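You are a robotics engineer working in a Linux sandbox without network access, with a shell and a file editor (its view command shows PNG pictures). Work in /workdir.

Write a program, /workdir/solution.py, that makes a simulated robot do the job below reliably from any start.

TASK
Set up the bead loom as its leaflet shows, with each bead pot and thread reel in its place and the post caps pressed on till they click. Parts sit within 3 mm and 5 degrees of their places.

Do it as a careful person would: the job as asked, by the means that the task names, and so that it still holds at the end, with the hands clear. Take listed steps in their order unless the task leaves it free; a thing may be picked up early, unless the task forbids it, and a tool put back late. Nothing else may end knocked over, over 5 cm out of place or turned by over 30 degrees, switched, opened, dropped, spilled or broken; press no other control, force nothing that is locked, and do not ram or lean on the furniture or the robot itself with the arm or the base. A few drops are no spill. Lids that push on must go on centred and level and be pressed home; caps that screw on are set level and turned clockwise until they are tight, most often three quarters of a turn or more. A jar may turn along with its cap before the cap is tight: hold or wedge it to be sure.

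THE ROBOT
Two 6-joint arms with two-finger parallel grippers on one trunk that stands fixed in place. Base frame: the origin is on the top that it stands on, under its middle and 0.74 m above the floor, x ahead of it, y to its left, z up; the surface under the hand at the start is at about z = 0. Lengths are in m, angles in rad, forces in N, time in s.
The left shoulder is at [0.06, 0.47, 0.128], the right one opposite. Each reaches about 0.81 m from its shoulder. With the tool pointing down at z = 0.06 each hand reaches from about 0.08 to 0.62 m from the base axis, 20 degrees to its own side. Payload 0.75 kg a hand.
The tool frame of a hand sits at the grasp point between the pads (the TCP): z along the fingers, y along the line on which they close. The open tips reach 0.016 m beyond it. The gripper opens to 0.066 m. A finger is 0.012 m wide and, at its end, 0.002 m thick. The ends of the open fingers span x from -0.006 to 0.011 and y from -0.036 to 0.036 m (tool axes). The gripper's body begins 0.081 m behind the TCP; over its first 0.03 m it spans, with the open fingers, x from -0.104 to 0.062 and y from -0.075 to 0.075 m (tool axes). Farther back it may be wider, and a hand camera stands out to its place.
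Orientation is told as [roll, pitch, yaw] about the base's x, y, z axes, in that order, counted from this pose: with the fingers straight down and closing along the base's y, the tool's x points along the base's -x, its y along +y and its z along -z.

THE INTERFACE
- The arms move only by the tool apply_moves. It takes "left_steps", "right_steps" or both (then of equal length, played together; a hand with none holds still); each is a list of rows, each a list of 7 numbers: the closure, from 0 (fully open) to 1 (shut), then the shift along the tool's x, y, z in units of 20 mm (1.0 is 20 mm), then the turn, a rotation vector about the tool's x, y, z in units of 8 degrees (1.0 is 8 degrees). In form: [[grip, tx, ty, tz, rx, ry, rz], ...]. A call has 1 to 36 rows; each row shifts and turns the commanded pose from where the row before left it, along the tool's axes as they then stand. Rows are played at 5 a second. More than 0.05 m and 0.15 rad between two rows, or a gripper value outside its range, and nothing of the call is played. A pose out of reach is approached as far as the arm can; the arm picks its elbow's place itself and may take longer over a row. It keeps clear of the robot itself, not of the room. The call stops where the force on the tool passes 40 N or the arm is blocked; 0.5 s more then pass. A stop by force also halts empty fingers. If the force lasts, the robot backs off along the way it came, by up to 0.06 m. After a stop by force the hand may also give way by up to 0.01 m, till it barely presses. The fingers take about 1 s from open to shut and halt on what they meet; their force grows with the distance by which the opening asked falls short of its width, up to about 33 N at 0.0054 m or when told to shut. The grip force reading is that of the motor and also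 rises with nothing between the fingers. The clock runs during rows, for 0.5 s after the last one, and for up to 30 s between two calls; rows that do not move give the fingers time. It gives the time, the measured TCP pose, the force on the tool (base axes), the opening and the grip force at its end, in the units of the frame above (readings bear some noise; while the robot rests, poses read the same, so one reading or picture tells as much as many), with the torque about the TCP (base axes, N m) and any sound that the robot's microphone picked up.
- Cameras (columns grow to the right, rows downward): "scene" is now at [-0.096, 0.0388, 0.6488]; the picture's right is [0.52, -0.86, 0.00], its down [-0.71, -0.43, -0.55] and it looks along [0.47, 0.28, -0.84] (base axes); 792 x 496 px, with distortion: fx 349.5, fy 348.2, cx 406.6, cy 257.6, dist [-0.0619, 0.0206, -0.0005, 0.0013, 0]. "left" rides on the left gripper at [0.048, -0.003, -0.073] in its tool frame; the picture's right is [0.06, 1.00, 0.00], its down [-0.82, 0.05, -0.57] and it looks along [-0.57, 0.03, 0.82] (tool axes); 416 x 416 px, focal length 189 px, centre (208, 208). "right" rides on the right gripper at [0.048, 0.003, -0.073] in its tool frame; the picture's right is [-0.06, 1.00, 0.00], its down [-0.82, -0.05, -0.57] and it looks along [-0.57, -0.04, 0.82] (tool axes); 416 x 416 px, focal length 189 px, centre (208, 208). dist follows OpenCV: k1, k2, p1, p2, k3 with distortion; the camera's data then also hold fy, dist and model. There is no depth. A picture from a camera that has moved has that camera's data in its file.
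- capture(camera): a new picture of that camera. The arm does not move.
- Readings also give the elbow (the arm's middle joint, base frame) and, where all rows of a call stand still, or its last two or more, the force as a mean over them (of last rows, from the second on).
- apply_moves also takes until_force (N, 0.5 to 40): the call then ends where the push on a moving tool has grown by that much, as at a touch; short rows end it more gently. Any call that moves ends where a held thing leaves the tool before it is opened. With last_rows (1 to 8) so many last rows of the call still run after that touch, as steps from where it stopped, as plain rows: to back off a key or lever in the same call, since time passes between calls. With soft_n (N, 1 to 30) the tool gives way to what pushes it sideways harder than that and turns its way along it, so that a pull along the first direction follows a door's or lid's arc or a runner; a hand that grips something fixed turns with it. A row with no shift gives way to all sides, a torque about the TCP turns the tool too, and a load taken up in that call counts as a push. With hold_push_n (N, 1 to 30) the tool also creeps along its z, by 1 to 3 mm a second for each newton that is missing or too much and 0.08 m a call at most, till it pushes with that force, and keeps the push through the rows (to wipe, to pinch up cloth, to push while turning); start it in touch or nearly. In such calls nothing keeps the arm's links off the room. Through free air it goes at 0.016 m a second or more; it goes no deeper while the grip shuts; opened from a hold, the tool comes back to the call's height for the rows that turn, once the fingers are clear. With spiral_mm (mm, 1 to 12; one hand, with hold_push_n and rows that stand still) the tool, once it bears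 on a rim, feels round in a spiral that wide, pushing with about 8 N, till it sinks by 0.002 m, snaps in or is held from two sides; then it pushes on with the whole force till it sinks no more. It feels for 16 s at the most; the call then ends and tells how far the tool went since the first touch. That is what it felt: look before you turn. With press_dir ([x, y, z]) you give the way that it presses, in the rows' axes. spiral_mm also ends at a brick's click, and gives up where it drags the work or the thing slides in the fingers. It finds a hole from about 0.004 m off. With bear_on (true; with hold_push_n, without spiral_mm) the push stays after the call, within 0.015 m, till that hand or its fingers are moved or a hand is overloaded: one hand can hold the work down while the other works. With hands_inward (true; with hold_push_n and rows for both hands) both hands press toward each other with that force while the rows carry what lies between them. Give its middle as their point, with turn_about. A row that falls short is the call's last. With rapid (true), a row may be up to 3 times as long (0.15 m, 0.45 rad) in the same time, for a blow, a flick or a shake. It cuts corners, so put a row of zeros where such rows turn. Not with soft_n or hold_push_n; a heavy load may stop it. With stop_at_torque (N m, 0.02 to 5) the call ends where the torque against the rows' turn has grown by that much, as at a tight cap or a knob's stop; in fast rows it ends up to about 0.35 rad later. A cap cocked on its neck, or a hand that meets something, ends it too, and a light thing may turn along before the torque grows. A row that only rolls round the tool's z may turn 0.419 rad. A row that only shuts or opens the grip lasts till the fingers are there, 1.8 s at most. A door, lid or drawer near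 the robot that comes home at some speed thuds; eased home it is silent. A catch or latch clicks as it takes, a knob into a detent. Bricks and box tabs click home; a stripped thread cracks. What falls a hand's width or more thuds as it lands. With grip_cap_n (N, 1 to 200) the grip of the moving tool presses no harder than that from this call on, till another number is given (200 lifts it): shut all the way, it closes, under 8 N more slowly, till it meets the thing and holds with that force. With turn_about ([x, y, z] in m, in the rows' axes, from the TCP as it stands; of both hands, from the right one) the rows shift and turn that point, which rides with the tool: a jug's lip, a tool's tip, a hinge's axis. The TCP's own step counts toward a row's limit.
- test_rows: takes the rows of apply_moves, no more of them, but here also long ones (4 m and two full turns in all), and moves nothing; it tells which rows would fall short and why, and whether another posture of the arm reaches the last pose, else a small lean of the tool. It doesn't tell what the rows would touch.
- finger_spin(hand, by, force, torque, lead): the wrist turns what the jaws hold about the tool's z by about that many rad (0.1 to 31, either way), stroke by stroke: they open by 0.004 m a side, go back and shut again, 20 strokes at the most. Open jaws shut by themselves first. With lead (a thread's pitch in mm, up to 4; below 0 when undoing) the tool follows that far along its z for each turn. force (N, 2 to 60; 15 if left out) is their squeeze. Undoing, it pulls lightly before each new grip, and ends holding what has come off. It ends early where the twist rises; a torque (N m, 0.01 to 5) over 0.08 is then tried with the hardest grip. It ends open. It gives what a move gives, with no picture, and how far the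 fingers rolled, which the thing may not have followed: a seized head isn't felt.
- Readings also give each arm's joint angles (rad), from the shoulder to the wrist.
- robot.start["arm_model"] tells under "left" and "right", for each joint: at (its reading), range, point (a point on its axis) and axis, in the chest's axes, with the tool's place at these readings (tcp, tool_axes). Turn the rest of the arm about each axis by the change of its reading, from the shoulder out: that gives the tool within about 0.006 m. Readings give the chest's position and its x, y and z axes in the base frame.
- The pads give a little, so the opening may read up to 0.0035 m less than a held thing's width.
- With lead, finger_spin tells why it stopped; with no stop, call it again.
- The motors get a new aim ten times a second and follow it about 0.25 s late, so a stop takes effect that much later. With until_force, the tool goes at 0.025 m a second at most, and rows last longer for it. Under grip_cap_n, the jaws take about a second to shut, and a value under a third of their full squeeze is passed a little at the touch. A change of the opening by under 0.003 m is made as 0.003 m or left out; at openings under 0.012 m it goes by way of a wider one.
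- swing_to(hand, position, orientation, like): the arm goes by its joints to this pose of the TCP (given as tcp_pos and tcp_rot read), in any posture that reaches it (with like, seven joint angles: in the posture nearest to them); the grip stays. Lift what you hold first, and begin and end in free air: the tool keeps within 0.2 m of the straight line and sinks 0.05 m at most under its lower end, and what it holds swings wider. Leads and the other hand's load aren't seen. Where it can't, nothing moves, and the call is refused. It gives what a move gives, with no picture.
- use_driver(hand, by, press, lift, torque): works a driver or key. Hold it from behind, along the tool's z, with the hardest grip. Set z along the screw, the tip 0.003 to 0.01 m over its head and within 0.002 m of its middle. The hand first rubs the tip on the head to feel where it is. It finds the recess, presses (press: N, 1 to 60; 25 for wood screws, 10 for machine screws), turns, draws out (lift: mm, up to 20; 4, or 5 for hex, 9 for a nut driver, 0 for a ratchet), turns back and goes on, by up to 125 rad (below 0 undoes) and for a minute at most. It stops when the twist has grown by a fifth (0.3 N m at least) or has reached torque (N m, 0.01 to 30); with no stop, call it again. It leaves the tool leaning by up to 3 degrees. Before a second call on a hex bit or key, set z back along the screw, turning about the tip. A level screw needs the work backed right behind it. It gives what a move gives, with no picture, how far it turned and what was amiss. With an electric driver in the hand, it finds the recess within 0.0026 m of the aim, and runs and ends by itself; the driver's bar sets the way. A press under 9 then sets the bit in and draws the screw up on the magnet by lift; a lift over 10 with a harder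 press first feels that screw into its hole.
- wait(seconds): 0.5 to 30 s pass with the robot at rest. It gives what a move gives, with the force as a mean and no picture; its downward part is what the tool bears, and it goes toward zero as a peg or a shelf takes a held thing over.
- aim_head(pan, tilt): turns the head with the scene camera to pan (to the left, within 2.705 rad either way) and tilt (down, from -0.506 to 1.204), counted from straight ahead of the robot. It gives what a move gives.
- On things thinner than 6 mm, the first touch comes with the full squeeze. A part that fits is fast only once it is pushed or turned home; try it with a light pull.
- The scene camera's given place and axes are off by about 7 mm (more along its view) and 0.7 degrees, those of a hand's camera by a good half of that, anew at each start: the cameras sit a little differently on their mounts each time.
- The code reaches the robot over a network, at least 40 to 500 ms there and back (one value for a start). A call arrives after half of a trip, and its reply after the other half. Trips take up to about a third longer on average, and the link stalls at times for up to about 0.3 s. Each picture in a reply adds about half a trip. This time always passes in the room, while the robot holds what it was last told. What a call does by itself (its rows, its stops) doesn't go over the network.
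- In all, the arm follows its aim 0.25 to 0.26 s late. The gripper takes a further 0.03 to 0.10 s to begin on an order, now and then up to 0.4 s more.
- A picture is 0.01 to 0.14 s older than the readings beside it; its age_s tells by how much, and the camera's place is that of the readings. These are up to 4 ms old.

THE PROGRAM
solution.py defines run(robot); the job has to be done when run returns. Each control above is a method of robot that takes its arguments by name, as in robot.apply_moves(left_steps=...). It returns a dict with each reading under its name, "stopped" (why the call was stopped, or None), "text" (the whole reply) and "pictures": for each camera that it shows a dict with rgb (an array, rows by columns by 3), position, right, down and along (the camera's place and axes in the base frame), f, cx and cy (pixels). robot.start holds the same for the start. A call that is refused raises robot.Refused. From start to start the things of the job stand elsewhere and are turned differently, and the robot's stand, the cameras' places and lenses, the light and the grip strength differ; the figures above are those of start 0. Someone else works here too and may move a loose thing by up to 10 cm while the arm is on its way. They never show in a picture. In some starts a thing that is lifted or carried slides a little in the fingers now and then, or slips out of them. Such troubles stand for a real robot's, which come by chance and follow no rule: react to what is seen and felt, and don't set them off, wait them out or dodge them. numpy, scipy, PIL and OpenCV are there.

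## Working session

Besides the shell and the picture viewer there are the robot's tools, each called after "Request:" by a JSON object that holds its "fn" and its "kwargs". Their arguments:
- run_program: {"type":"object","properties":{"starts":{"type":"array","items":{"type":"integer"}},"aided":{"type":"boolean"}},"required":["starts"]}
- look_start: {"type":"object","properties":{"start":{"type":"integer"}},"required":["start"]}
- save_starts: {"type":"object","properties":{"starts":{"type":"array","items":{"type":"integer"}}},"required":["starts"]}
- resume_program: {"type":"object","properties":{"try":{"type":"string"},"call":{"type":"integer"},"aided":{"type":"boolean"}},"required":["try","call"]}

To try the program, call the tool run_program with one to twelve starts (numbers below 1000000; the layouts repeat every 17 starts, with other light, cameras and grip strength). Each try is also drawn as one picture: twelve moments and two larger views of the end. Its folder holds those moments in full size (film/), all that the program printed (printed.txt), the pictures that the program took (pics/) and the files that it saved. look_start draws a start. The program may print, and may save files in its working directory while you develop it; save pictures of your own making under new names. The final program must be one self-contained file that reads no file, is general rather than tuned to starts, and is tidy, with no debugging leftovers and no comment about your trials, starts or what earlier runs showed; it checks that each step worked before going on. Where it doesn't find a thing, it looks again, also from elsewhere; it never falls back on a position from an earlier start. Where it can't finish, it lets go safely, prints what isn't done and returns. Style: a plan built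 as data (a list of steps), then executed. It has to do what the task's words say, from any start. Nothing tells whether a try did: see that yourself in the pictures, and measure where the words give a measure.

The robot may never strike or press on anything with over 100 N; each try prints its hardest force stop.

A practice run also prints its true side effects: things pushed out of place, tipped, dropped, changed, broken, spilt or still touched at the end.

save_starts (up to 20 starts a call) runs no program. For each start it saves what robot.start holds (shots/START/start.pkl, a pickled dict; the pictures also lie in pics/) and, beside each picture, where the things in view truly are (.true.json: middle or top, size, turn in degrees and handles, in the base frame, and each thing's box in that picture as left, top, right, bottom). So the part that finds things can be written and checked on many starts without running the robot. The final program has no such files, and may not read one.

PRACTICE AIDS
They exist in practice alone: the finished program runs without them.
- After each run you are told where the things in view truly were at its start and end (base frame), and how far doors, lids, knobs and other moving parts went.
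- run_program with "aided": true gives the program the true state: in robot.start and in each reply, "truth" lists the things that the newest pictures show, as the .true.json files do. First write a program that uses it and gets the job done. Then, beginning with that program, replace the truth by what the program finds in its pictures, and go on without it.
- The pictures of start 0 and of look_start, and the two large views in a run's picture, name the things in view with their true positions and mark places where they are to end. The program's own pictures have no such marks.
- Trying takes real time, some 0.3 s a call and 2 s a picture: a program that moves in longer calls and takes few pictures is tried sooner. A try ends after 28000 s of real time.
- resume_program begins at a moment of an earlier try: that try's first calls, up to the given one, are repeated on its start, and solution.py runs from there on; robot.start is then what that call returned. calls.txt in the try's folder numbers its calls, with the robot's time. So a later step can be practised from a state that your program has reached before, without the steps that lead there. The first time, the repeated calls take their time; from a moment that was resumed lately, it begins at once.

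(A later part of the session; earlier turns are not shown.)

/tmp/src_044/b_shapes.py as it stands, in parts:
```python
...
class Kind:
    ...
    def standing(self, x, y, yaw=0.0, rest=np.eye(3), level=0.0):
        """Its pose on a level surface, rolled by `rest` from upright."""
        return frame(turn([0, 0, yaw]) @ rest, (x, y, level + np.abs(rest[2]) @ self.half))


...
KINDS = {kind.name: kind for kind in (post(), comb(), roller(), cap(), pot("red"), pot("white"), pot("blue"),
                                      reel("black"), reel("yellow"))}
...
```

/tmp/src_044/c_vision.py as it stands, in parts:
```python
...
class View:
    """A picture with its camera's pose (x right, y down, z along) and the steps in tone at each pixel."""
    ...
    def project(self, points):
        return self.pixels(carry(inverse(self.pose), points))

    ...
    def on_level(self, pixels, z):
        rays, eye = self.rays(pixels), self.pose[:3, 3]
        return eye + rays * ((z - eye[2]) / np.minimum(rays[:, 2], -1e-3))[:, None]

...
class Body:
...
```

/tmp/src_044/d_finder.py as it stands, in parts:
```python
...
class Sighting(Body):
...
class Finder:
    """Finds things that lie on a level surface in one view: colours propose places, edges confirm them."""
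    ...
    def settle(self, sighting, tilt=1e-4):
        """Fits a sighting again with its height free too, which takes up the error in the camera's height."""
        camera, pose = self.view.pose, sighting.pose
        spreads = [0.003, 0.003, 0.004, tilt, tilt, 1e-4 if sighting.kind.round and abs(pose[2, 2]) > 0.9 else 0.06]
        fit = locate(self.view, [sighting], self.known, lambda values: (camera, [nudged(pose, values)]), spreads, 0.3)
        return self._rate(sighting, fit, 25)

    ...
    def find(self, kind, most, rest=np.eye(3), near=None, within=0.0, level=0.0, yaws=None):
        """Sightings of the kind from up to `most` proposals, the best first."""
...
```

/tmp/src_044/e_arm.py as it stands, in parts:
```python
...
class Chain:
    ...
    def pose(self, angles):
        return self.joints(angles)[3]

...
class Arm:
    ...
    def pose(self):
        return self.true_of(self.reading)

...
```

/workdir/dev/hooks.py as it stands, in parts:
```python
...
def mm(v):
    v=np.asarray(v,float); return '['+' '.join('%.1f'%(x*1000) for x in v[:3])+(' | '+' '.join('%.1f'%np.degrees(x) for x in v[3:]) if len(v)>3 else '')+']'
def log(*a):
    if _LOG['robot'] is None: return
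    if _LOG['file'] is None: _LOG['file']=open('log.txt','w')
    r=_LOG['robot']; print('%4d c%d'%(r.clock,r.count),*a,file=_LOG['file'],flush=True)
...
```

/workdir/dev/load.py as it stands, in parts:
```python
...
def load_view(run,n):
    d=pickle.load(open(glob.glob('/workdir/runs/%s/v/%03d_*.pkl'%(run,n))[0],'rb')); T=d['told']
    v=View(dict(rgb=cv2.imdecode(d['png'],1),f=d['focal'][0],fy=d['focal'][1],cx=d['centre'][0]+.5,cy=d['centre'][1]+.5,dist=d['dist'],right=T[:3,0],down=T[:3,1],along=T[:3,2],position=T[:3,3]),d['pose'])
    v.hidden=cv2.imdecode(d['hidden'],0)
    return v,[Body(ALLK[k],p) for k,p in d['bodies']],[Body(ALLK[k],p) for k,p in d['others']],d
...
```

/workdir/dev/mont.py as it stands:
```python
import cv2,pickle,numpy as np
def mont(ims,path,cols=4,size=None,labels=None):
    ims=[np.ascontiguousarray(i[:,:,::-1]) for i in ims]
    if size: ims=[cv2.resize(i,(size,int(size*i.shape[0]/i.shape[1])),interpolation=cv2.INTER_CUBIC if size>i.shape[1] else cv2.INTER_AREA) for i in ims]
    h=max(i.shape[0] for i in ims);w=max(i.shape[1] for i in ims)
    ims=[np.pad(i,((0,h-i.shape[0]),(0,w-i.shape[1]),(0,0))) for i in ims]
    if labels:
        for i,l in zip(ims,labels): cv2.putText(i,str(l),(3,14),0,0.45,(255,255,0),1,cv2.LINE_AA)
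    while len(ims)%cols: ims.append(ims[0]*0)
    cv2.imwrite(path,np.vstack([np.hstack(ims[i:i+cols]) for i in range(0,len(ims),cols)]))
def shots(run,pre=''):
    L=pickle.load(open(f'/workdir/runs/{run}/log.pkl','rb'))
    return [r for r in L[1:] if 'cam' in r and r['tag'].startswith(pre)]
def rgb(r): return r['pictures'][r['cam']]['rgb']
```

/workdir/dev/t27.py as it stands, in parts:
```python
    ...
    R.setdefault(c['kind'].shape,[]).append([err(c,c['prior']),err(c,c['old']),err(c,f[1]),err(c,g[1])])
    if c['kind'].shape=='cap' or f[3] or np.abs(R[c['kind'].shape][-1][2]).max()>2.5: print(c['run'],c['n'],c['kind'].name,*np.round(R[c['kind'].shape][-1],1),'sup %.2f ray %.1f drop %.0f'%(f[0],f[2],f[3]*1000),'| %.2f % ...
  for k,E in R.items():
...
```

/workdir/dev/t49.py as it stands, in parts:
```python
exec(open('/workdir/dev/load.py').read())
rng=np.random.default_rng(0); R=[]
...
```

View /workdir/tmp/a.png

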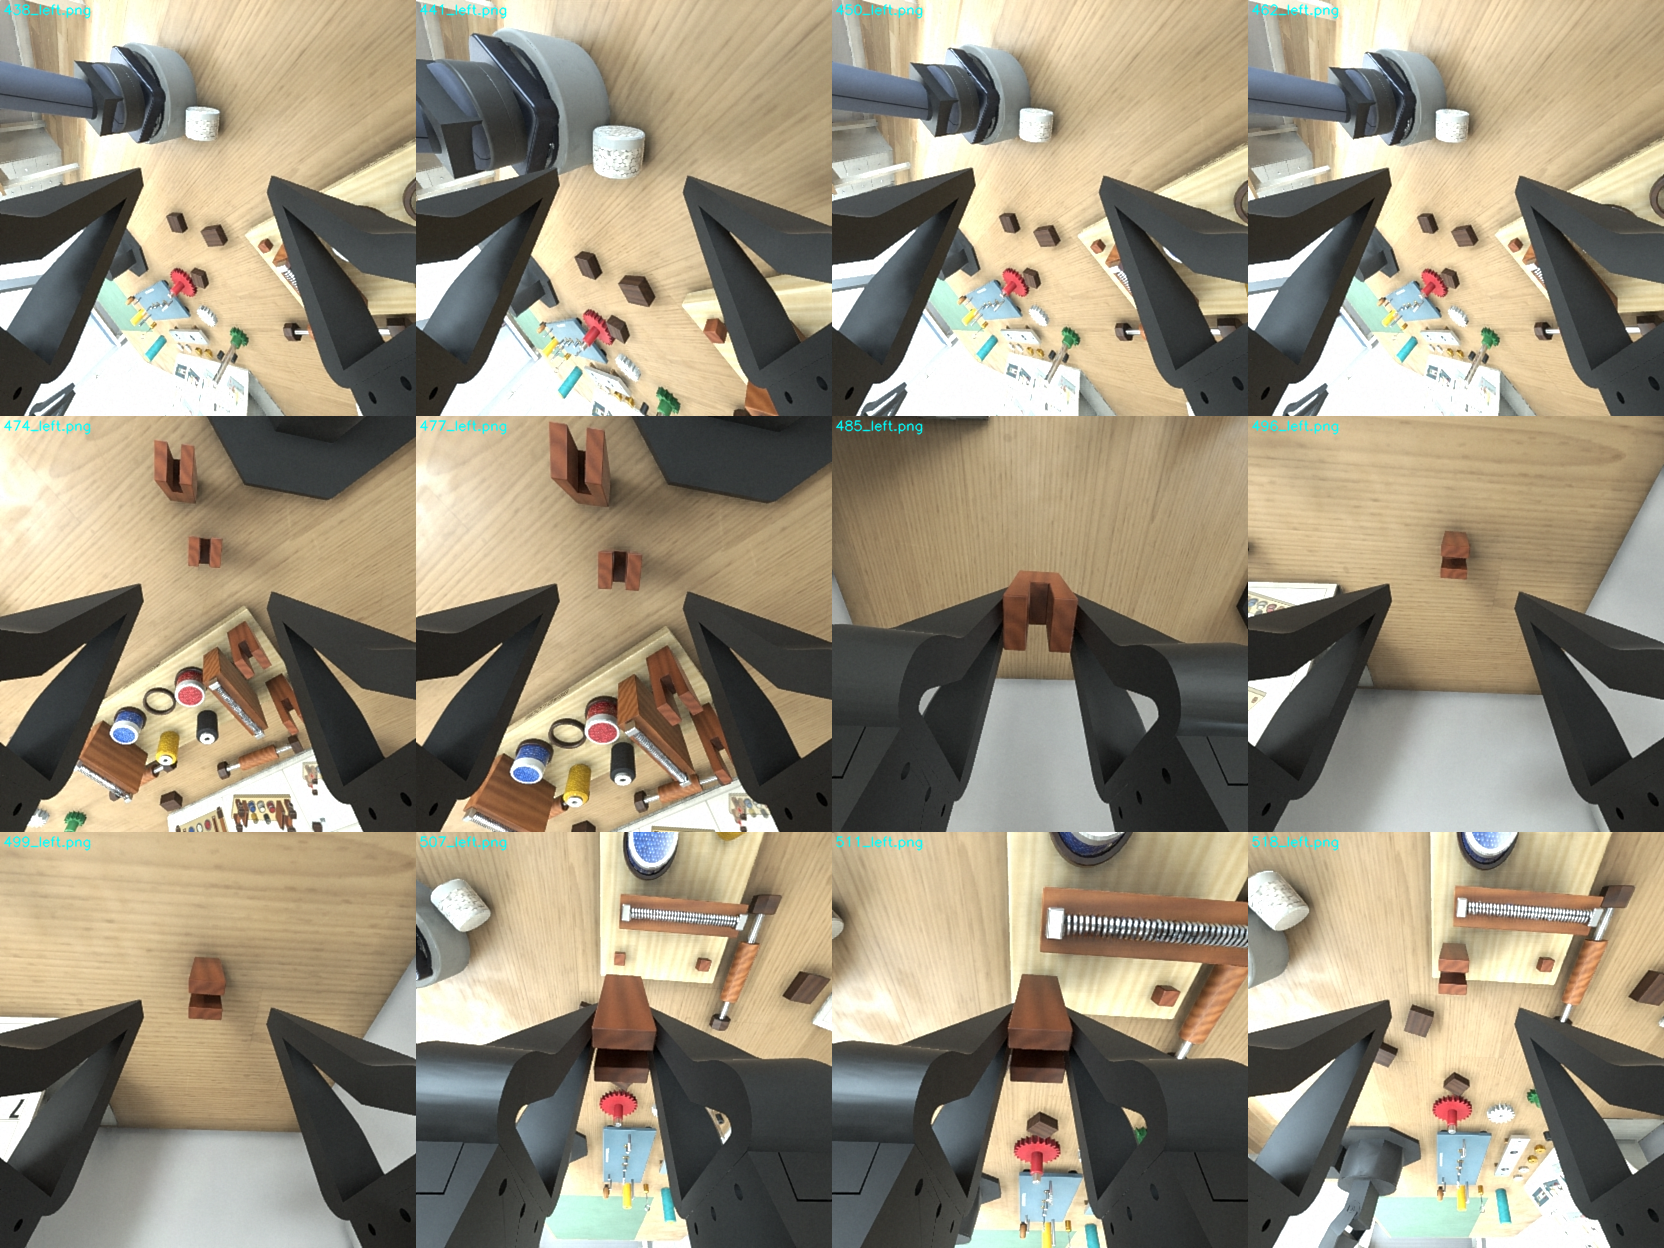

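```bash
cd /workdir; cat src/d_finder.py; sed -n 208,300p src/g_bench.py
```

```text
# ---------------------------------------------------------------- finding things

WORK_AREA = np.array([[-0.08, -0.45], [0.68, 0.68]])


@dataclass(eq=False)
class Sighting(Body):
    colour: float = 0.0
    support: float = 0.0
    seen: float = 0.0

    @property
    def merit(self):
        return self.support * np.sqrt(self.colour)

    @property
    def passable(self):
        """Whether it will do where the thing was expected; glare may have washed its colours out."""
        return self.support > 0.45 and self.support * self.colour ** 0.3 > 0.36

    @property
    def evidence(self):
        """Among sightings of one thing, it is greatest for the plainest pose that explains the most edges."""
        odd = (np.abs(self.pose[2, :3]).max() < 0.999) + (self.at[2] - self.rise > 0.008) + (self.pose[2, 2] < 0.7) / 2
        return (self.support - 0.45) * self.seen * np.sqrt(self.colour) * 0.85 ** odd


def square(pixels):
    return np.ones((pixels, pixels), np.uint8)


def spun(pose, angle):
    return nudged(pose, np.r_[0, 0, 0, 0, 0, angle])


class Finder:
    """Finds things that lie on a level surface in one view: colours propose places, edges confirm them."""

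    def __init__(self, view, known=()):
        self.view, self.known = view, list(known)
        self.tones = np.log(cv2.GaussianBlur(view.rgb.astype(np.float32), (0, 0), 0.7) + DARK_FLOOR) @ TO_TONES.T
        self.tones -= self._table_tones()
        self._maps = {}

    def _table_tones(self):
        """The table's own tone at each pixel, which follows shadows and patches of sun."""
        view, small = self.view, self.tones[2::4, 2::4]
        rows, columns = np.mgrid[2:view.size[1]:4, 2:view.size[0]:4]
        pixels = np.stack([columns, rows], -1).reshape(-1, 2)
        spots = view.on_level(pixels, 0)[:, :2]
        bare = view.shows(pixels, 0) & ((spots > WORK_AREA[0]) & (spots < WORK_AREA[1])).all(1)
        bare &= cast_rays(view, view.rays(pixels), self.known)[3] < 0
        bare = bare.reshape(rows.shape) & (small[..., 1] + small[..., 2] > 0.05)
        local = np.median(small[bare] if bare.sum() > 50 else small.reshape(-1, 3), 0) + np.zeros_like(small)
        for spread, blur in (((0.5, 0.06, 0.08), 10), ((0.3, 0.04, 0.05), 5), ((0.2, 0.03, 0.04), 3)):
            weight = (bare * np.exp(-0.5 * (((small - local) / spread) ** 2).sum(2)))[..., None].astype(np.float32)
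            total = cv2.GaussianBlur(weight, (0, 0), blur)[..., None] + 0.01
            local = (cv2.GaussianBlur(small * weight, (0, 0), blur) + 0.01 * local) / total
        return cv2.resize(local, tuple(view.size.tolist()))

    def paint_map(self, paint):
        """How much each pixel looks like a paint, from 0 to 1; what is out of sight counts as 0.3."""
        if paint not in self._maps:
            like = 0
            for *tone, red, yellow in (PAINTS[paint], *GLARE.get(paint, ())):
                off = (self.tones - np.float32(tone)) / np.float32([0.33, red, yellow])
                uneven = (-1, 2) if paint == "table" else (-0.65, 1)       # the weights of too dark and too bright
                off[..., 0] = np.maximum(uneven[0] * off[..., 0], uneven[1] * off[..., 0])
                like = np.maximum(like, np.exp(-0.5 * np.maximum((off * off).sum(2) - 1.5, 0)))
            if paint not in ("table", "pine"):
                like *= like / (like + self.paint_map("table") + 1e-6)
            like[self.view.hidden > 0] = 0.3
            self._maps[paint] = like
        return self._maps[paint]

    def edge_map(self):
        """Where the brightness steps; bare steel mirrors the table and shows by nothing else."""
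        return cv2.morphologyEx(self.tones[..., 0], cv2.MORPH_GRADIENT, square(3)) > 0.15

    def likeness(self, paint, pixels):
        """The paint's map at a table of pixels."""
        return np.vstack([cv2.remap(self.paint_map(paint), rows, None, cv2.INTER_NEAREST, borderValue=0.3)
                          for rows in np.array_split(pixels.astype(np.float32), 1 + len(pixels) // 30000)])

    def colour_match(self, body, places):
        """How well the colours on and around the body would suit it with its middle at each of the places nearby."""
        view, eye, half = self.view, self.view.pose[:3, 3], body.kind.half
        step = max(half.min() / 2.6, length(half) / 16)
        ticks = np.arange(-length(half) - 2 * step, length(half) + 2.5 * step, step)
        across = np.linalg.svd((body.at - eye)[None])[2][1:]
        sheet = body.at + np.stack(np.meshgrid(ticks, ticks), -1).reshape(-1, 2) @ across
        _, _, paints, owner = cast_rays(view, unit(sheet - eye), [body])
        hit = (owner == 0).reshape(len(ticks), -1).astype(np.uint8)
        rim = cv2.dilate(hit, cv2.getStructuringElement(cv2.MORPH_CROSS, (3, 3)))
        around = (cv2.dilate(hit, square(5)) > rim).ravel()
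        offsets, middles = np.float32(view.project(sheet) - view.project(body.at)), np.float32(view.project(places))
        scale = np.float32((body.at - eye) @ view.pose[:3, 2] / ((places - eye) @ view.pose[:3, 2]))

        def mean(paint, marks):
            marks = offsets[marks][::1 + marks.sum() // 40]
            return self.likeness(PAINT_NAMES[paint], middles[:, None] + scale[:, None, None] * marks).mean(1)
        shown, counts = np.unique(paints[owner == 0], return_counts=True)
        if not len(shown) or not around.any():
            return np.zeros(len(places))
        inside = np.average([mean(paint, (paints == paint) & (owner == 0)) for paint in shown], 0, counts ** 0.7)
        return inside * (1 - 0.7 * mean(shown[counts.argmax()], around))

    def confirm(self, kind, pose, shift, swing, others=()):
        """The best fit of the kind's outline within about `shift` and `swing` of the pose."""
        view, body = self.view, Sighting(kind, pose)
        camera, others = view.pose, [*self.known, *others]
        pixel, radius = length(pose[:3, 3] - camera[:3, 3]) / view.focal[0], length(kind.half)

        def model(values):
            return camera, [nudged(pose, np.r_[values[:2], 0, 0, 0, values[2]])]
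        values, step = np.zeros(3), max(1.5 * pixel, shift / 6)
        for reach, angle in ((shift, swing), (step, step / radius))[:1 + (step > 2.5 * pixel)]:
            step = max(1.5 * pixel, reach / 6)
            guesses = lattice(values, v0=(reach, step), v1=(reach, step), v2=(min(angle, swing), step / radius))
            values = guesses[search(view, [body], others, model, guesses, round(max(step / pixel / 1.5, 1))).argmax()]
        fit = refine(view, [body], others, model, values, [0.02, 0.02, 0.3 if swing else 1e-4], (3, 2, 1.5), values)
        return self._rate(body, fit, 15)

    def settle(self, sighting, tilt=1e-4):
        """Fits a sighting again with its height free too, which takes up the error in the camera's height."""
        camera, pose = self.view.pose, sighting.pose
        spreads = [0.003, 0.003, 0.004, tilt, tilt, 1e-4 if sighting.kind.round and abs(pose[2, 2]) > 0.9 else 0.06]
        fit = locate(self.view, [sighting], self.known, lambda values: (camera, [nudged(pose, values)]), spreads, 0.3)
        return self._rate(sighting, fit, 25)

    def _rate(self, sighting, fit, least):
        """Sets a sighting's scores; colours count only as far as known things leave it in sight."""
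        rays = unit(sighting.filling(0.8) - self.view.pose[:3, 3])
        alone, among = ((cast_rays(self.view, rays, [sighting, *others])[3] == 0).sum() for others in ([], self.known))
        sighting.support, sighting.seen = fit.support[0] * (fit.seen[0] > least), fit.seen[0]
        sighting.colour = self.colour_match(sighting, sighting.at[None])[0] * min(2 * among / max(alone, 1), 1)
        return sighting

    def _places(self, kind, rest, level, step, near, within):
        """Places on a grid, in view, where the picture has one of the kind's main colours."""
        view, height = self.view, kind.standing(0, 0, 0, rest)[2, 3]
        spots = np.mgrid[WORK_AREA[0, 0]:WORK_AREA[1, 0]:step, WORK_AREA[0, 1]:WORK_AREA[1, 1]:step].reshape(2, -1).T
        places = np.c_[spots, np.full(len(spots), level + height)]
        keep = view.shows(view.project(places)) & ((places - view.pose[:3, 3]) @ view.pose[:3, 2] > 0.03)
        places = places[keep if near is None else keep & (np.linalg.norm(spots - near[:2], axis=1) < within)]
        if not len(places):
            return places
        pixels = view.project(places[:, None] + np.vstack([np.eye(3), -np.eye(3)]) * [2 * step, 2 * step, 0.7 * height])
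        return places[np.max([self.likeness(solid.paint, pixels).max(1) for solid in kind.solids[:2]], 0) > 0.35]

    def find(self, kind, most, rest=np.eye(3), near=None, within=0.0, level=0.0, yaws=None):
        """Sightings of the kind from up to `most` proposals, the best first."""
        half, stands = np.abs(rest[:2]) @ kind.half, abs(rest[2, 2]) > 0.9
        period = 0 if kind.round and stands else kind.period if stands else 2 * np.pi
        swing = 0.7 * half.min() / length(half) if period else 0
        quarters = half.max() < 1.3 * half.min()
        turns = np.arange(0, period, np.pi / 2 if quarters else np.pi) if period and not yaws else [0]
        yaws = yaws or (np.linspace(0, period, int(np.ceil(period / swing)), endpoint=False) if period else [0.0])
        places = self._places(kind, rest, level, min(0.4 * half.min(), 0.012), near, within)
        rays = unit(places - self.view.pose[:3, 3])
        tiles = np.floor(rays[:, :2] / 0.2) @ [100, 1]
        scores = np.zeros((len(places), len(yaws)))
        for tile, (number, yaw) in itertools.product(np.unique(tiles), enumerate(yaws)):
            mine = places[tiles == tile]
            sample = Body(kind, kind.standing(*mine[:, :2].mean(0), yaw, rest, level))
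            scores[tiles == tile, number] = self.colour_match(sample, mine)
        found = []
        for thing in self.known:
            scores[(np.abs(carry(inverse(thing.pose), places)) < thing.kind.half).all(1)] = 0
        while len(found) < most and len(places) and scores.max() > 0.28:
            best, number = np.unravel_index(scores.argmax(), scores.shape)
            pose = kind.standing(*places[best, :2], yaws[number], rest, level)
            found.append(max((self.confirm(kind, spun(pose, angle), 0.8 * half.min(), 0.7 * swing) for angle in turns),
                             key=lambda sighting: sighting.merit))
            scores[np.linalg.norm(places - places[best], axis=1) < 1.2 * half.min()] = 0
            if found[-1].merit > 0.6:
                scores[(np.abs(carry(inverse(found[-1].pose), places)) < kind.half + half.min()).all(1)] = 0
                scores[cast_rays(self.view, rays, found[-1:])[3] == 0] = 0
        return sorted(found, key=lambda sighting: -sighting.merit)

    def find_fallen(self, kind, lead=None):
        """Sightings of the kind any way up, level or leaning, on the table, board or pots; near any lead."""
        rough = [sighting for rest in kind.rests for level in (0, 0.022, 0.046)
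                 for sighting in self.find(kind, 3, rest, lead and lead.at, 0.05, level)]
        rough += [self.confirm(kind, lead.pose, 0.01, 0.2)] if lead else []
        return [self.settle(Sighting(kind, sighting.pose), tilt)
                for sighting in rough if sighting.merit > 0.2 for tilt in (1e-4, 0.15)]

    def find_leaflets(self):
        """Sightings of leaflets, the best first; they may reach far out of the picture."""
        found = [self.confirm(LEAFLET, rough.pose @ upright(0, along), 0.06, 0.05)
                 for rough in self.find(LEAFLET, 5, yaws=[-0.15, 0, 0.15]) for along in np.linspace(-0.2, 0.2, 5)]
        return sorted((leaflet for leaflet in found if leaflet.support > 0.24), key=lambda leaflet: -leaflet.support)

    def find_loom(self):
        """The loom's base, wherever it lies: its look from above proposes poses."""
        cell, (low, high) = 0.0025, WORK_AREA
        grid = np.moveaxis(np.mgrid[low[0] - 0.1:high[0]:cell, low[1]:high[1] + 0.1:cell], 0, -1)
        pixels = self.view.project(np.dstack([grid, np.full(grid.shape[:2], 2 * LOOM.half[2])])).astype(np.float32)
        grey = np.log(self.view.rgb.astype(np.float32) + DARK_FLOOR) @ TO_TONES[0]

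        def detail(image):
            return np.clip(cv2.GaussianBlur(image, (0, 0), 1) - cv2.GaussianBlur(image, (0, 0), 4), -0.2, 0.2)
        above = detail(cv2.remap(grey, pixels, None, cv2.INTER_LINEAR, borderMode=cv2.BORDER_REPLICATE))
        proposals = []
        for yaw in np.radians(np.arange(0, 360, 3)):
            look = np.zeros((161, 161), np.float32)
            for prism in (prism for solid in LOOM.solids for prism in (solid, *solid.hollows)):
                corners = np.int32(16 * (80 + carry(upright(0, 0, 0, yaw), prism.corners)[:, 1::-1] / cell))
                cv2.fillConvexPoly(look, cv2.convexHull(corners), PAINTS[prism.paint or "pine"][0], shift=4)
            _, score, _, (column, row) = cv2.minMaxLoc(cv2.matchTemplate(above, detail(look), cv2.TM_CCORR))
            proposals.append((score, LOOM.standing(*grid[row + 80, column + 80], yaw)))
        proposals.sort(key=lambda proposal: -proposal[0])
        poses = [spun(pose, angle) for _, pose in proposals[:3] for angle in (0, np.pi)]
        return max((self.confirm(LOOM, pose, 0.008, 0.04) for pose in poses), key=lambda sighting: sighting.support)
    # ------------------------------------------------------------ from a hand

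    def finder_for(self, arm, *without):
        """Looks from the hand, and brings the loom's pose up to date if enough of it is in the view."""
        (view, tool), loom = arm.look(), self.assembly()[0]
        in_view = Outline(view, [loom], self.things()[1:]).strength.sum() > 120
        if in_view and not self.learn_loom(view, lambda: tool() @ arm.mount):
            log_view("loom", view, self.assembly(), self.loose, "not seen while spotting")  #D
            if length(loom.at - view.pose[:3, 3]) < 0.36:
                raise Setback("the loom is not where it was")
        return Finder(view, [thing for thing in self.things(*without) if thing.kind is not LEAFLET])

    def doubt(self, part):
        """Notes that a loose part is not where it was taken to be."""
        self.doubted.append(part)
        if part.askew:
            self.loose.remove(part)
            self.upset[part.kind] = part.at

    def spot(self, arm, part, shift):
        """Looks from the hand for a loose part that should be within about `shift` of where it was last seen."""
        kind, finder, stands = part.kind, self.finder_for(arm, part), abs(part.pose[2, 2]) > 0.9
        swing = 0 if kind.round and stands else min(1.5 * shift / length(kind.half), 0.8)
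        angles = (0, np.pi / 2) if stands and kind.shape in ("post", "cap") else (0,)
        guesses = [spun(part.pose, angle) for angle in angles]
        found = [finder.settle(finder.confirm(kind, pose, shift, swing)) for pose in guesses]
        if max(sighting.merit for sighting in found) < 0.5 and not part.askew:
            nearby = finder.find(kind, 4, near=part.at, within=0.13)
            found += [finder.settle(other) for other in nearby if self.is_free(other, part)]
        best = max(found, key=lambda sighting: (sighting.passable, overlap(sighting, part), sighting.merit))
        if kind in self.tumbled and kind.shape not in ("reel", "roller") and kind.name != "white pot":
            upended = finder.settle(Sighting(kind, best.pose @ frame(RESTS[3])))
            best = upended if upended.evidence > 1.05 * best.evidence + 4 else best
        log_view("spot", finder.view, [best], finder.known, "merit %.2f support %.2f moved %s" % (best.merit, best.support, mm(difference(best.pose, part.pose))))  #D
        if not best.passable:
            self.doubt(part)
            raise Setback(f"the {kind.name} is not where it was")
        part.pose = best.pose

    def fallen(self, finder, kind, lead=None):
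        """The likeliest sighting, any way up, of a part that may have fallen; None where there is none."""
        def is_new(sighting):
            rays = unit(sighting.filling(0.7) - finder.view.pose[:3, 3])
            return (cast_rays(finder.view, rays, self.loose + self.leaflets)[3] >= 0).mean() < 0.35
        found = [sighting for sighting in finder.find_fallen(kind, lead)
                 if sighting.passable and self.trust_in(sighting) > 0.3 and self.can_lie(sighting) and is_new(sighting)]
        best = max(found, key=lambda sighting: sighting.evidence, default=None)
        if best: log_view("fallen", finder.view, [best], finder.known, "merit %.2f support %.2f evidence %.0f tilt %.0f at %s" % (best.merit, best.support, best.evidence, np.degrees(lean_of(best.pose)), mm(best.at)))  #D
        return best if best and best.evidence > 7 else None

    def fit_load(self, view, tool):
        """Finds how the load sits in the fingers, which it may have slid in."""
        load, camera, pivot, others = self.load, view.pose, frame(None, GRIP_POINT), self.things()

        def fit_from(start, spread):
            def in_hand(values):
                return pivot @ nudged(np.eye(4), start + values) @ inverse(pivot) @ load.pose
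            fit = locate(view, [load.body(tool)], others, lambda values: (camera, [tool @ in_hand(values)]),
                         spread, 0.15)
            slide = length((start + fit.values) * [100, 0, 100, 0, 8, 0])
            return fit.support[0] - 0.06 * np.sqrt(slide), in_hand(fit.values)
        fits = [fit_from(np.zeros(6), [0.001, 0.0004, 0.0012, 0.006, 0.012, 0.006])]
        down, twists = unit(tool[2, :3] * [-1, 0, -1]), np.arange(-3, 4) * 0.12 if load.askew or load.jolted else [0]
        drops = np.arange(-14 if load.askew else -4, 17, 5) * MM
        for drop, twist in itertools.product(drops, twists) if fits[0][0] < 0.8 else ():
            fits.append(fit_from(np.r_[drop * down, 0, twist, 0], [0.002, 0.0004, 0.002, 0.01, 0.04, 0.01]))
        score, best = max(fits, key=lambda fit: fit[0])
        log("held first %.2f best %.2f change %s" % (fits[0][0], score, mm(difference(best, load.pose))))  #D
        if score > 0.3:
            load.pose = best

    def shows_in_place(self, view, step):
        """Whether a view shows the step's part in its place, rather than off it or not fully in."""
        camera, goal, others = view.pose, self.goal(step), self.things()
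        part = others.pop(1 + self.done.index(step))

        def fit_from(start):
            fit = locate(view, [part], others, lambda values: (camera, [nudged(goal, start + values)]),
                         [0.002] * 3 + [0.04] * 3, 0.15)
            return fit.support[0] * (fit.seen[0] > 30) - 0.12 * (start[2] > 0), start + fit.values
        heights = np.array([0, 0.5, 1]) * max(step.depth, 12) * MM
        support, off = max((fit_from(np.r_[0, 0, height, 0, 0, 0]) for height in heights), key=lambda fit: fit[0])
        log_view("check", view, [Body(step.kind, nudged(goal, off))], others, "%s support %.2f off %s" % (step, support, mm(off)))  #D
        return support > 0.5 and length(off[:3]) < 0.0025 and length(off[3:]) < np.radians(4)

    def reopen(self, step):
        """Counts the step's part as loose again, lying somehow on its place."""
        self.done.remove(step)
        self.loose.append(Body(step.kind, shifted(self.goal(step), 0.004 * UP), guessed=True))
```

```bash
cd /workdir && python3 - <<'E'
import cv2,glob,numpy as np
def L(n): return cv2.imread(glob.glob('/workdir/runs/044_start168/pics/%03d_*.png'%n)[0])
ims=[L(n) for n in (805,808,817,828,831,839,843)]
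ims.append(cv2.resize(L(856)[60:230,100:270],(416,416),interpolation=cv2.INTER_CUBIC))
cv2.imwrite('/workdir/tmp/a.png',np.vstack([np.hstack(ims[:4]),np.hstack(ims[4:])]))
E
grep -n -B2 -A16 "def pot\|^PAINTS\|^GLARE\|^RESTS" src/b_shapes.py | head -120; grep -n -A32 "^class Kind" src/b_shapes.py
```

```text
4-
5-# Each paint's brightness, redness and yellowness against the table's (log units), and how far the last two vary.
6:PAINTS = {
7-    "table": (0.0, 0.0, 0.0, 0.04, 0.05), "pine": (0.35, -0.07, -0.01, 0.03, 0.04),
8-    "pin": (0.0, -0.09, -0.02, 0.05, 0.06), "cherry": (-0.54, 0.31, 0.10, 0.08, 0.08),
9-    "mahogany": (-0.42, 0.27, 0.17, 0.07, 0.08), "walnut": (-0.66, 0.04, -0.09, 0.07, 0.08),
10-    "barrel": (-0.2, 0.24, 0.12, 0.06, 0.07), "steel": (0.1, -0.14, -0.19, 0.06, 0.06),
11-    "spring": (-0.2, -0.1, -0.18, 0.08, 0.07), "lid": (0.38, -0.14, -0.2, 0.07, 0.07),
12-    "white": (0.33, -0.13, -0.18, 0.06, 0.07), "paper": (0.35, -0.14, -0.17, 0.06, 0.07),
13-    "red": (-0.3, 0.55, -0.24, 0.25, 0.11), "blue": (-0.3, -0.42, -0.7, 0.18, 0.25),
14-    "yellow": (-0.2, 0.05, 0.8, 0.08, 0.25), "black": (-1.1, -0.13, -0.22, 0.06, 0.07),
15-    "finger": (-1.15, -0.12, -0.18, 0.06, 0.07),
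16-}
17:GLARE = {"red": [(0.2, 0.2, -0.18, 0.1, 0.08)], "blue": [(0.15, -0.26, -0.42, 0.08, 0.08)],
18-         "white": [(0.45, -0.05, -0.08, 0.04, 0.04)], "lid": [(0.45, -0.05, -0.08, 0.05, 0.05)],
19-         "mahogany": [(-0.25, 0.18, 0.06, 0.04, 0.05)], "cherry": [(-0.25, 0.22, 0.0, 0.05, 0.05)]}
20-BOTH = (-1, 1)
21-ALONG_Y = frame(turn([-np.pi / 2, 0, 0]))
22-BOARD_TOP = 9.5
23-WIDEST_PART = 62        # mm that the fingers can take
24:RESTS = [turn(np.pi / 2 * np.array(way)) for way in ((0, 0, 0), (0, -1, 0), (1, 0, 0), (0, 2, 0))]   # z, x, y, -z up
25-
26-
27-@dataclass(eq=False)
28-class Kind:
29-    """A kind of thing. Its origin is its middle, its z is up when it stands as in the leaflet; sizes are in mm."""
30-    name: str
31-    size: tuple
32-    solids: list
33-    round: bool = False
34-    period: float = np.pi       # the turn about z after which it looks the same
35-
36-    @property
37-    def shape(self):
38-        return self.name.split()[-1]
39-
40-    @property
--
80-
81-
82:def pot(paint):
83-    solids = [Prism(disc(34.5), -12.5, 7, paint), Prism(disc(36), 7, 14, "lid"), Prism(disc(29), 14, 14.1, paint),
84-              Prism(disc(34.5), -14, -12.5, "lid")]
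85-    return Kind(paint + " pot", (36, 36, 28), solids, True)
86-
87-
88-def reel(paint):
89-    core = Prism(disc(18.4, sides=20), -19, 19, "lid", hollows=[Prism(disc(6.9, sides=12), -19, 19)])
90-    return Kind(paint + " reel", (29, 29, 38), [Prism(disc(29), -15, 15, paint), core], True)
91-
92-
93-def cap():
94-    socket = Prism(oblong(26.4, 22.4), -7.9, 0)
95-    return Kind("cap", (33.5, 29.5, 16), [Prism(oblong(33.5, 29.5), -7.9, 7.9, "walnut", hollows=[socket])])
96-
97-
98-def loom():
28:class Kind:
29-    """A kind of thing. Its origin is its middle, its z is up when it stands as in the leaflet; sizes are in mm."""
30-    name: str
31-    size: tuple
32-    solids: list
33-    round: bool = False
34-    period: float = np.pi       # the turn about z after which it looks the same
35-
36-    @property
37-    def shape(self):
38-        return self.name.split()[-1]
39-
40-    @property
41-    def half(self):
42-        return np.array(self.size) * MM / 2
43-
44-    @property
45-    def rests(self):
46-        """The rolls from upright in which it can lie on a level surface and look different."""
47-        return [RESTS[number] for number in {"roller": [0], "reel": [0, 1], "pot": [0, 1, 3]}.get(self.shape, range(4))]
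48-
49-    def turns_from(self, up):
50-        """The quarter turns in the hand that it takes to stand it upright from where its axis `up` points upward."""
51-        if up[2] > 0.5 or self.shape == "roller":
52-            return 0
53-        return 1 if up[2] > -0.5 and np.abs(np.cross(up, UP)) @ self.size < WIDEST_PART else 2
54-
55-    def standing(self, x, y, yaw=0.0, rest=np.eye(3), level=0.0):
56-        """Its pose on a level surface, rolled by `rest` from upright."""
57-        return frame(turn([0, 0, yaw]) @ rest, (x, y, level + np.abs(rest[2]) @ self.half))
58-
59-
60-def post():
```

View /workdir/tmp/a.png

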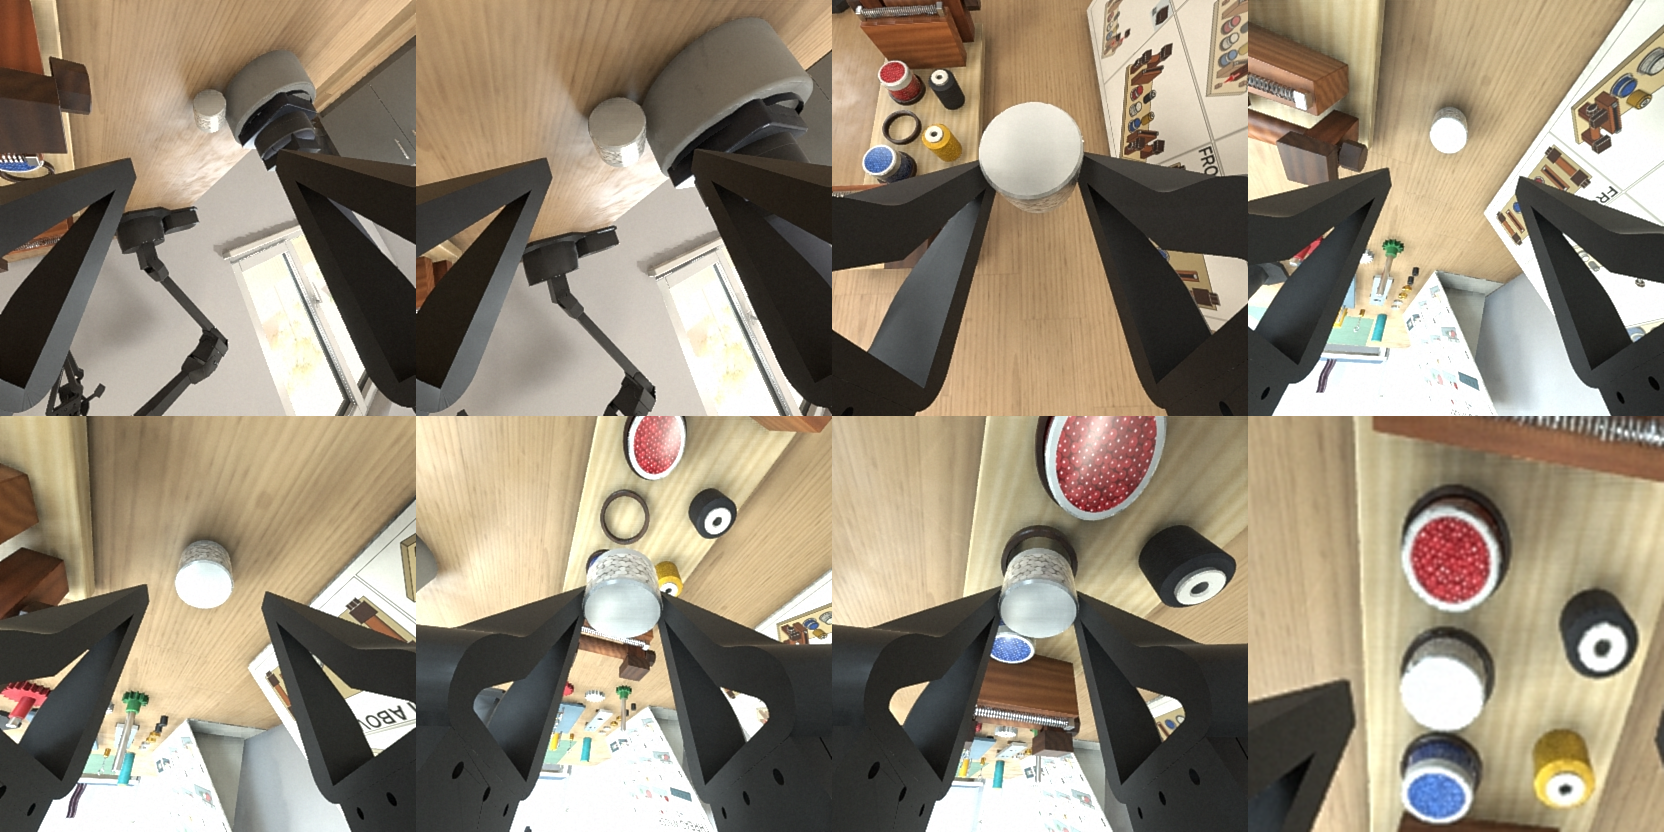

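```bash
cd /workdir; grep -n -A28 "^def cast_rays" src/c_vision.py; grep -n -A42 "^class View" src/c_vision.py; grep -H -E "white pot" runs/0[234]*/log.txt | grep -E "_fallen|ASKEW" | cut -c1-170 | head -30
```

```text
106:def cast_rays(view, rays, bodies):
107-    """For each ray: how far it goes, and the normal, the paint and the number of the body that it meets."""
108-    eye = view.pose[:3, 3]
109-    down = rays[:, 2] < -1e-3
110-    reach = np.where(down, -eye[2] / np.where(down, rays[:, 2], -1), 9.0) + 0.004
111-    normal = np.tile(UP, (len(rays), 1))
112-    paint, owner = np.full(len(rays), PAINT_NAMES.index("table")), np.full(len(rays), -1)
113-    for number, body in enumerate(bodies):
114-        origin, local = carry(inverse(body.pose), eye), rays @ body.pose[:3, :3]
115-        for solid in body.solids:
116-            towards = solid.middle - origin
117-            near = np.flatnonzero(towards @ towards - (local @ towards) ** 2 < solid.radius ** 2)
118-            if len(near):
119-                distance, face = solid.cast(origin, local[near])
120-                first = distance < reach[near]
121-                near = near[first]
122-                reach[near], normal[near] = distance[first], face[first] @ body.pose[:3, :3].T
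123-                paint[near], owner[near] = PAINT_NAMES.index(solid.paint), number
124-    return reach, normal, paint, owner
125-
126-
127-class Outline:
128-    """Points on the edges of some bodies that a view should show, with the step in tone to expect at each."""
129-
130-    def __init__(self, view, bodies, others=(), spacing=3.0):
131-        points, normals, owners = [], [], []
132-        for number, body in enumerate(bodies):
133-            to_camera = inverse(view.pose) @ body.pose
134-            eye = inverse(to_camera)[:3, 3]
12:class View:
13-    """A picture with its camera's pose (x right, y down, z along) and the steps in tone at each pixel."""
14-
15-    def __init__(self, picture, pose=None):
16-        self.rgb = np.asarray(picture["rgb"])
17-        self.size = np.array(self.rgb.shape[1::-1])
18-        self.focal = np.array([picture["f"], picture.get("fy", picture["f"])])
19-        self.centre = np.array([picture["cx"], picture["cy"]]) - 0.5
20-        self.dist = np.asarray(picture["dist"], float) if picture.get("dist") is not None else None
21-        axes = Rotation.from_matrix(np.c_[picture["right"], picture["down"], picture["along"]]).as_matrix()
22-        self.told_pose = frame(axes, picture["position"])
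23-        self.pose = self.told_pose if pose is None else pose
24-        self.hidden = np.zeros(self.rgb.shape[:2], np.uint8)
25-        self._steps = {}
26-
27-    def steps(self, blur):
28-        """Gradients along x and y, scaled so that an edge gives its full step in log tone."""
29-        if blur not in self._steps:
30-            image = self.rgb.astype(np.float32)
31-            sharp = cv2.GaussianBlur(image, (0, 0), blur)
32-            scale = 2.5 * np.hypot(blur, 0.9) / (cv2.GaussianBlur(image, (0, 0), 2.0 + blur) + DARK_FLOOR)
33-            scale = scale.astype(np.float32)
34-            self._steps[blur] = [cv2.transform(cv2.Scharr(sharp, cv2.CV_32F, *way, scale=1 / 32) * scale, TO_TONES)
35-                                 for way in ((1, 0), (0, 1))]
36-        return self._steps[blur]
37-
38-    @functools.cached_property
39-    def light(self):
40-        """A factor that turns the steps back into steps in light; in log tone an edge lies too far to its dark side."""
41-        image = self.rgb.astype(np.float32) @ TO_TONES[0]
42-        return (cv2.GaussianBlur(image, (0, 0), 2.6) + DARK_FLOOR) * np.sqrt(cv2.GaussianBlur(image, (0, 0), 0.6) + 3)
43-
44-    def pixels(self, local):
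45-        """Pixels of points that are given in the camera's axes."""
46-        flat = local[..., :2] / np.maximum(local[..., 2:], 1e-3)
47-        if self.dist is not None:
48-            k1, k2, p1, p2, _ = self.dist
49-            x, y = flat[..., 0], flat[..., 1]
50-            r2 = np.minimum(x * x + y * y, 4.0)
51-            gain = 1 + k1 * r2 + k2 * r2 * r2
52-            flat = np.stack([x * gain + 2 * p1 * x * y + p2 * (r2 + 2 * x * x),
53-                             y * gain + p1 * (r2 + 2 * y * y) + 2 * p2 * x * y], -1)
54-        return flat * self.focal + self.centre
runs/024_start70/log.txt:1567 c816 == white pot at 0, -26 mm  ASKEW RELAY to [390.0 325.0 14.0] left from [233.9 104.2 37.0] width 36 place [0.0 0.0 4.0] tilt 0>0 lean 0 
runs/024_start70/log.txt:1589 c828 == white pot at 0, -26 mm  ASKEW RELAY to [390.0 325.0 14.0] left from [233.9 104.2 37.0] width 36 place [0.0 0.0 4.0] tilt 0>0 lean 0 
runs/024_start70/log.txt:1612 c840 == white pot at 0, -26 mm  ASKEW RELAY to [390.0 325.0 14.0] left from [233.9 104.2 37.0] width 36 place [0.0 0.0 4.0] tilt 0>0 lean 0 
runs/024_start70/log.txt:1639 c852 == white pot at 0, -26 mm  ASKEW RELAY to [390.0 325.0 14.0] left from [233.9 104.2 37.0] width 36 place [0.0 0.0 4.0] tilt 0>0 lean 0 
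runs/024_start70/log.txt:1679 c866 == white pot at 0, -26 mm  ASKEW RELAY to [390.0 325.0 14.0] left from [233.9 104.2 37.0] width 36 place [0.0 0.0 4.0] tilt 0>0 lean 0 
runs/024_start70/log.txt:1702 c878 == white pot at 0, -26 mm  ASKEW RELAY to [390.0 325.0 14.0] left from [233.9 104.2 37.0] width 36 place [0.0 0.0 4.0] tilt 0>0 lean 0 
runs/025_start70/log.txt: 528 c263 == white pot at 0, -26 mm  ASKEW RELAY to [440.0 450.0 14.0] left from [234.3 105.5 37.0] width 36 place [0.0 0.0 4.0] tilt 0>0 lean 0 
runs/025_start70/log.txt: 566 c285 045_fallen merit 0.66 support 0.77 evidence 23 tilt 90 at [145.2 176.0 18.0] white pot err [1.2 1.0 -0.0] 0.0
runs/025_start70/log.txt: 572 c287 046_fallen merit 0.83 support 0.85 evidence 35 tilt 90 at [144.9 176.3 18.1] white pot err [0.9 1.3 0.1] 0.0
runs/025_start70/log.txt: 572 c287 == white pot at 0, -26 mm  ASKEW RELAY to [290.0 -125.0 18.0] left from [144.9 176.3 18.1] width 36 place [-2.5 0.0 2.5] tilt 90>90 lea
runs/025_start70/log.txt: 585 c290 == white pot at 0, -26 mm  ASKEW RELAY to [365.0 400.0 18.0] left from [145.4 176.4 18.6] width 36 place [-2.5 0.0 2.5] tilt 90>90 lean
runs/025_start70/log.txt: 626 c310 == white pot at 0, -26 mm  ASKEW RELAY to [265.0 475.0 14.0] left from [365.1 399.8 18.0] width 36 place [2.5 0.0 2.5] tilt 90>0 lean 4
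runs/034_start127/log.txt: 152 c75 015_fallen merit 0.90 support 0.93 evidence 37 tilt 90 at [426.1 -213.8 18.0] white pot err [2.1 0.2 -0.0] 0.0
runs/034_start127/log.txt: 159 c77 016_fallen merit 0.69 support 0.76 evidence 17 tilt 90 at [426.1 -211.0 18.0] white pot err [2.1 3.0 -0.0] 0.0
runs/034_start127/log.txt: 159 c77 == white pot at 0, -26 mm  ASKEW RELAY to [415.0 -125.0 18.0] right from [426.1 -211.0 18.0] width 36 place [0.0 0.0 2.5] tilt 90>90 le
runs/034_start127/log.txt: 169 c83 == white pot at 0, -26 mm  ASKEW RELAY to [415.0 -125.0 18.0] right from [426.7 -212.3 17.8] width 36 place [0.0 0.0 2.5] tilt 90>90 le
runs/034_start127/log.txt: 206 c103 == white pot at 0, -26 mm  ASKEW RELAY to [440.0 50.0 14.0] right from [413.9 -125.9 18.0] width 36 place [2.5 0.0 2.5] tilt 90>0 lean
runs/034_start127/log.txt: 215 c107 == white pot at 0, -26 mm  ASKEW RELAY to [415.0 -125.0 18.0] right from [399.3 -131.0 18.1] width 36 place [0.0 0.0 2.5] tilt 90>90 l
runs/034_start127/log.txt: 232 c111 == white pot at 0, -26 mm  ASKEW RELAY to [415.0 -125.0 18.0] right from [399.3 -133.3 18.1] width 36 place [0.0 0.0 2.5] tilt 90>90 l
runs/034_start127/log.txt: 244 c114 == white pot at 0, -26 mm  ASKEW RELAY to [415.0 -125.0 18.0] right from [399.2 -133.8 17.9] width 36 place [0.0 0.0 2.5] tilt 90>90 l
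runs/034_start127/log.txt: 257 c117 == white pot at 0, -26 mm  ASKEW RELAY to [415.0 -125.0 18.0] right from [399.7 -133.2 18.1] width 36 place [0.0 0.0 2.5] tilt 90>90 l
runs/034_start127/log.txt: 269 c120 == white pot at 0, -26 mm  ASKEW RELAY to [415.0 -125.0 18.0] right from [399.9 -133.3 18.2] width 36 place [0.0 0.0 2.5] tilt 90>90 l
runs/034_start127/log.txt: 282 c123 == white pot at 0, -26 mm  ASKEW RELAY to [415.0 -125.0 18.0] right from [399.5 -133.4 17.8] width 36 place [0.0 0.0 2.5] tilt 90>90 l
runs/034_start127/log.txt: 323 c143 == white pot at 0, -26 mm  ASKEW RELAY to [440.0 50.0 14.0] right from [415.0 -124.5 18.0] width 36 place [2.5 0.0 2.5] tilt 90>0 lean
```

```bash
cd /workdir && cat > /tmp/w1.py <<'E'
exec(open('/workdir/dev/load.py').read())
W=KINDS['white pot']; D=[]
for run in sorted(glob.glob('/workdir/runs/0[234]*_start*')):
    if not os.path.exists(run+'/log.txt') or int(os.path.basename(run)[:3])<27: continue
    run=os.path.basename(run)
    for l in open('/workdir/runs/%s/log.txt'%run):
        p=l.split()
        if len(p)>2 and p[2].endswith('_spot') and ('white pot' in l or 'err' not in l and int(p[2][:3])<22):
            v,B,O,d=load_view(run,int(p[2][:3]))
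            if B[0].kind is W and float(p[4])>0.4: D.append((run,int(p[2][:3]),B[0].pose))
print(len(D),sum(d[2][2,2]<0.9 for d in D)); pickle.dump(D,open('/tmp/white.pkl','wb'))
E
python3 /tmp/w1.py; cat > /tmp/w2.py <<'E'
exec(open('/workdir/dev/load.py').read())
import json
W=KINDS['white pot']; out=[]
for n in (90,93,96,103,106,109,130,133,155,158,169,172,193,195,198,201,211,214,229,232,438,441,805,808,828,831):
    f=glob.glob('/workdir/runs/044_start168/pics/%03d_*.png'%n)[0]; d=json.load(open(f[:-4]+'.json')); d['rgb']=cv2.imread(f)[:,:,::-1].copy()
    v=View(d); F=Finder(v); c=v.on_level(np.array([[208.,140]]),0.015)[0]
    lead=Body(W,W.standing(*c[:2]))
    S=[s for rest in W.rests for s in F.find(W,3,rest,c,0.14,0)]
    S=[F.settle(Sighting(W,s.pose),1e-4) for s in S if s.merit>0.2]; S=[F.settle(Sighting(W,s.pose),0.1) for s in S]
    b=max(S,key=lambda s:s.evidence,default=None)
    if b: print(n,'%.2f %.0f'%(b.merit,b.evidence),mm(b.at),b.pose[:3,2].round(2),v.project(b.at).round(),v.project(b.at+0.014*b.pose[:3,2]).round(),flush=True); out.append((n,d,b.pose))
pickle.dump(out,open('/tmp/white168.pkl','wb'))
E
time OMP_NUM_THREADS=1 python3 /tmp/w2.py
```

```text
150 14
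90 0.79 35 [430.7 -222.6 13.8] [ 0.01 -0.02  1.  ] [161. 161.] [160. 165.]
93 0.61 15 [440.3 -215.6 14.5] [-0.  0.  1.] [205. 166.] [206. 171.]
96 0.93 35 [429.5 -219.5 14.1] [ 0.01 -0.02  1.  ] [201. 204.] [201. 209.]
103 0.85 27 [434.1 -215.4 14.1] [ 0.   -0.01  1.  ] [199. 214.] [200. 218.]
106 0.46 6 [447.9 -198.8 18.2] [ 0.27  0.96 -0.01] [205. 120.] [196. 126.]
109 0.50 9 [458.2 -211.4 20.2] [0.03 0.   1.  ] [200. 142.] [198. 156.]
130 0.44 3 [136.8 -131.9 17.9] [-0.6  0.8 -0. ] [209. 114.] [202. 118.]
133 0.42 2 [92.2 -121.2 4.9] [ 0.04 -0.   -1.  ] [205. 148.] [204. 137.]
155 0.90 27 [134.6 -62.0 17.7] [-0.59  0.81 -0.02] [198. 121.] [197. 110.]
158 0.77 49 [133.0 -59.9 16.5] [-0.56  0.83 -0.04] [204. 151.] [206. 135.]
169 0.72 21 [132.0 -64.0 18.1] [-0.55  0.83 -0.02] [202. 122.] [203. 108.]
172 0.67 38 [130.6 -61.7 15.9] [ 0.56 -0.82  0.02] [202. 152.] [201. 170.]
193 0.38 0 [247.4 -29.3 18.0] [ 0.03 -1.    0.01] [205. 165.] [195. 160.]
195 0.62 18 [71.2 20.6 18.1] [ 0.58 -0.81 -0.01] [205. 170.] [213. 173.]
198 0.76 29 [71.1 19.9 17.8] [-0.59  0.81 -0.01] [205. 125.] [205. 111.]
201 0.63 29 [69.8 22.7 17.8] [-0.64  0.77 -0.01] [203. 151.] [203. 131.]
211 0.79 46 [70.2 19.4 17.9] [ 0.59 -0.81  0.02] [206. 122.] [205. 135.]
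214 0.59 35 [68.5 20.8 15.6] [ 0.58 -0.82  0.03] [204. 151.] [203. 169.]
229 0.72 39 [70.1 19.3 18.0] [ 0.6  -0.8   0.02] [206. 128.] [205. 141.]
232 0.66 41 [68.3 20.5 16.2] [-0.57  0.82 -0.03] [203. 153.] [205. 133.]
438 0.66 19 [70.3 18.7 17.7] [-0.57  0.82 -0.02] [201. 123.] [202. 109.]
441 0.65 42 [68.7 21.2 15.4] [ 0.59 -0.81  0.03] [202. 150.] [202. 169.]
805 0.35 1 [33.4 62.0 18.1] [ 0.22 -0.98  0.  ] [211. 107.] [213. 100.]
808 0.21 -6 [-2.4 99.5 18.0] [-0.29 -0.96 -0.  ] [227. 149.] [235. 142.]
828 0.87 52 [411.0 14.9 14.7] [-0.01 -0.    1.  ] [201. 130.] [200. 137.]
831 0.81 67 [409.9 16.4 14.2] [-0.01  0.01  1.  ] [204. 158.] [203. 171.]
real	0m18.935s
user	0m18.265s
sys	0m0.157s
```

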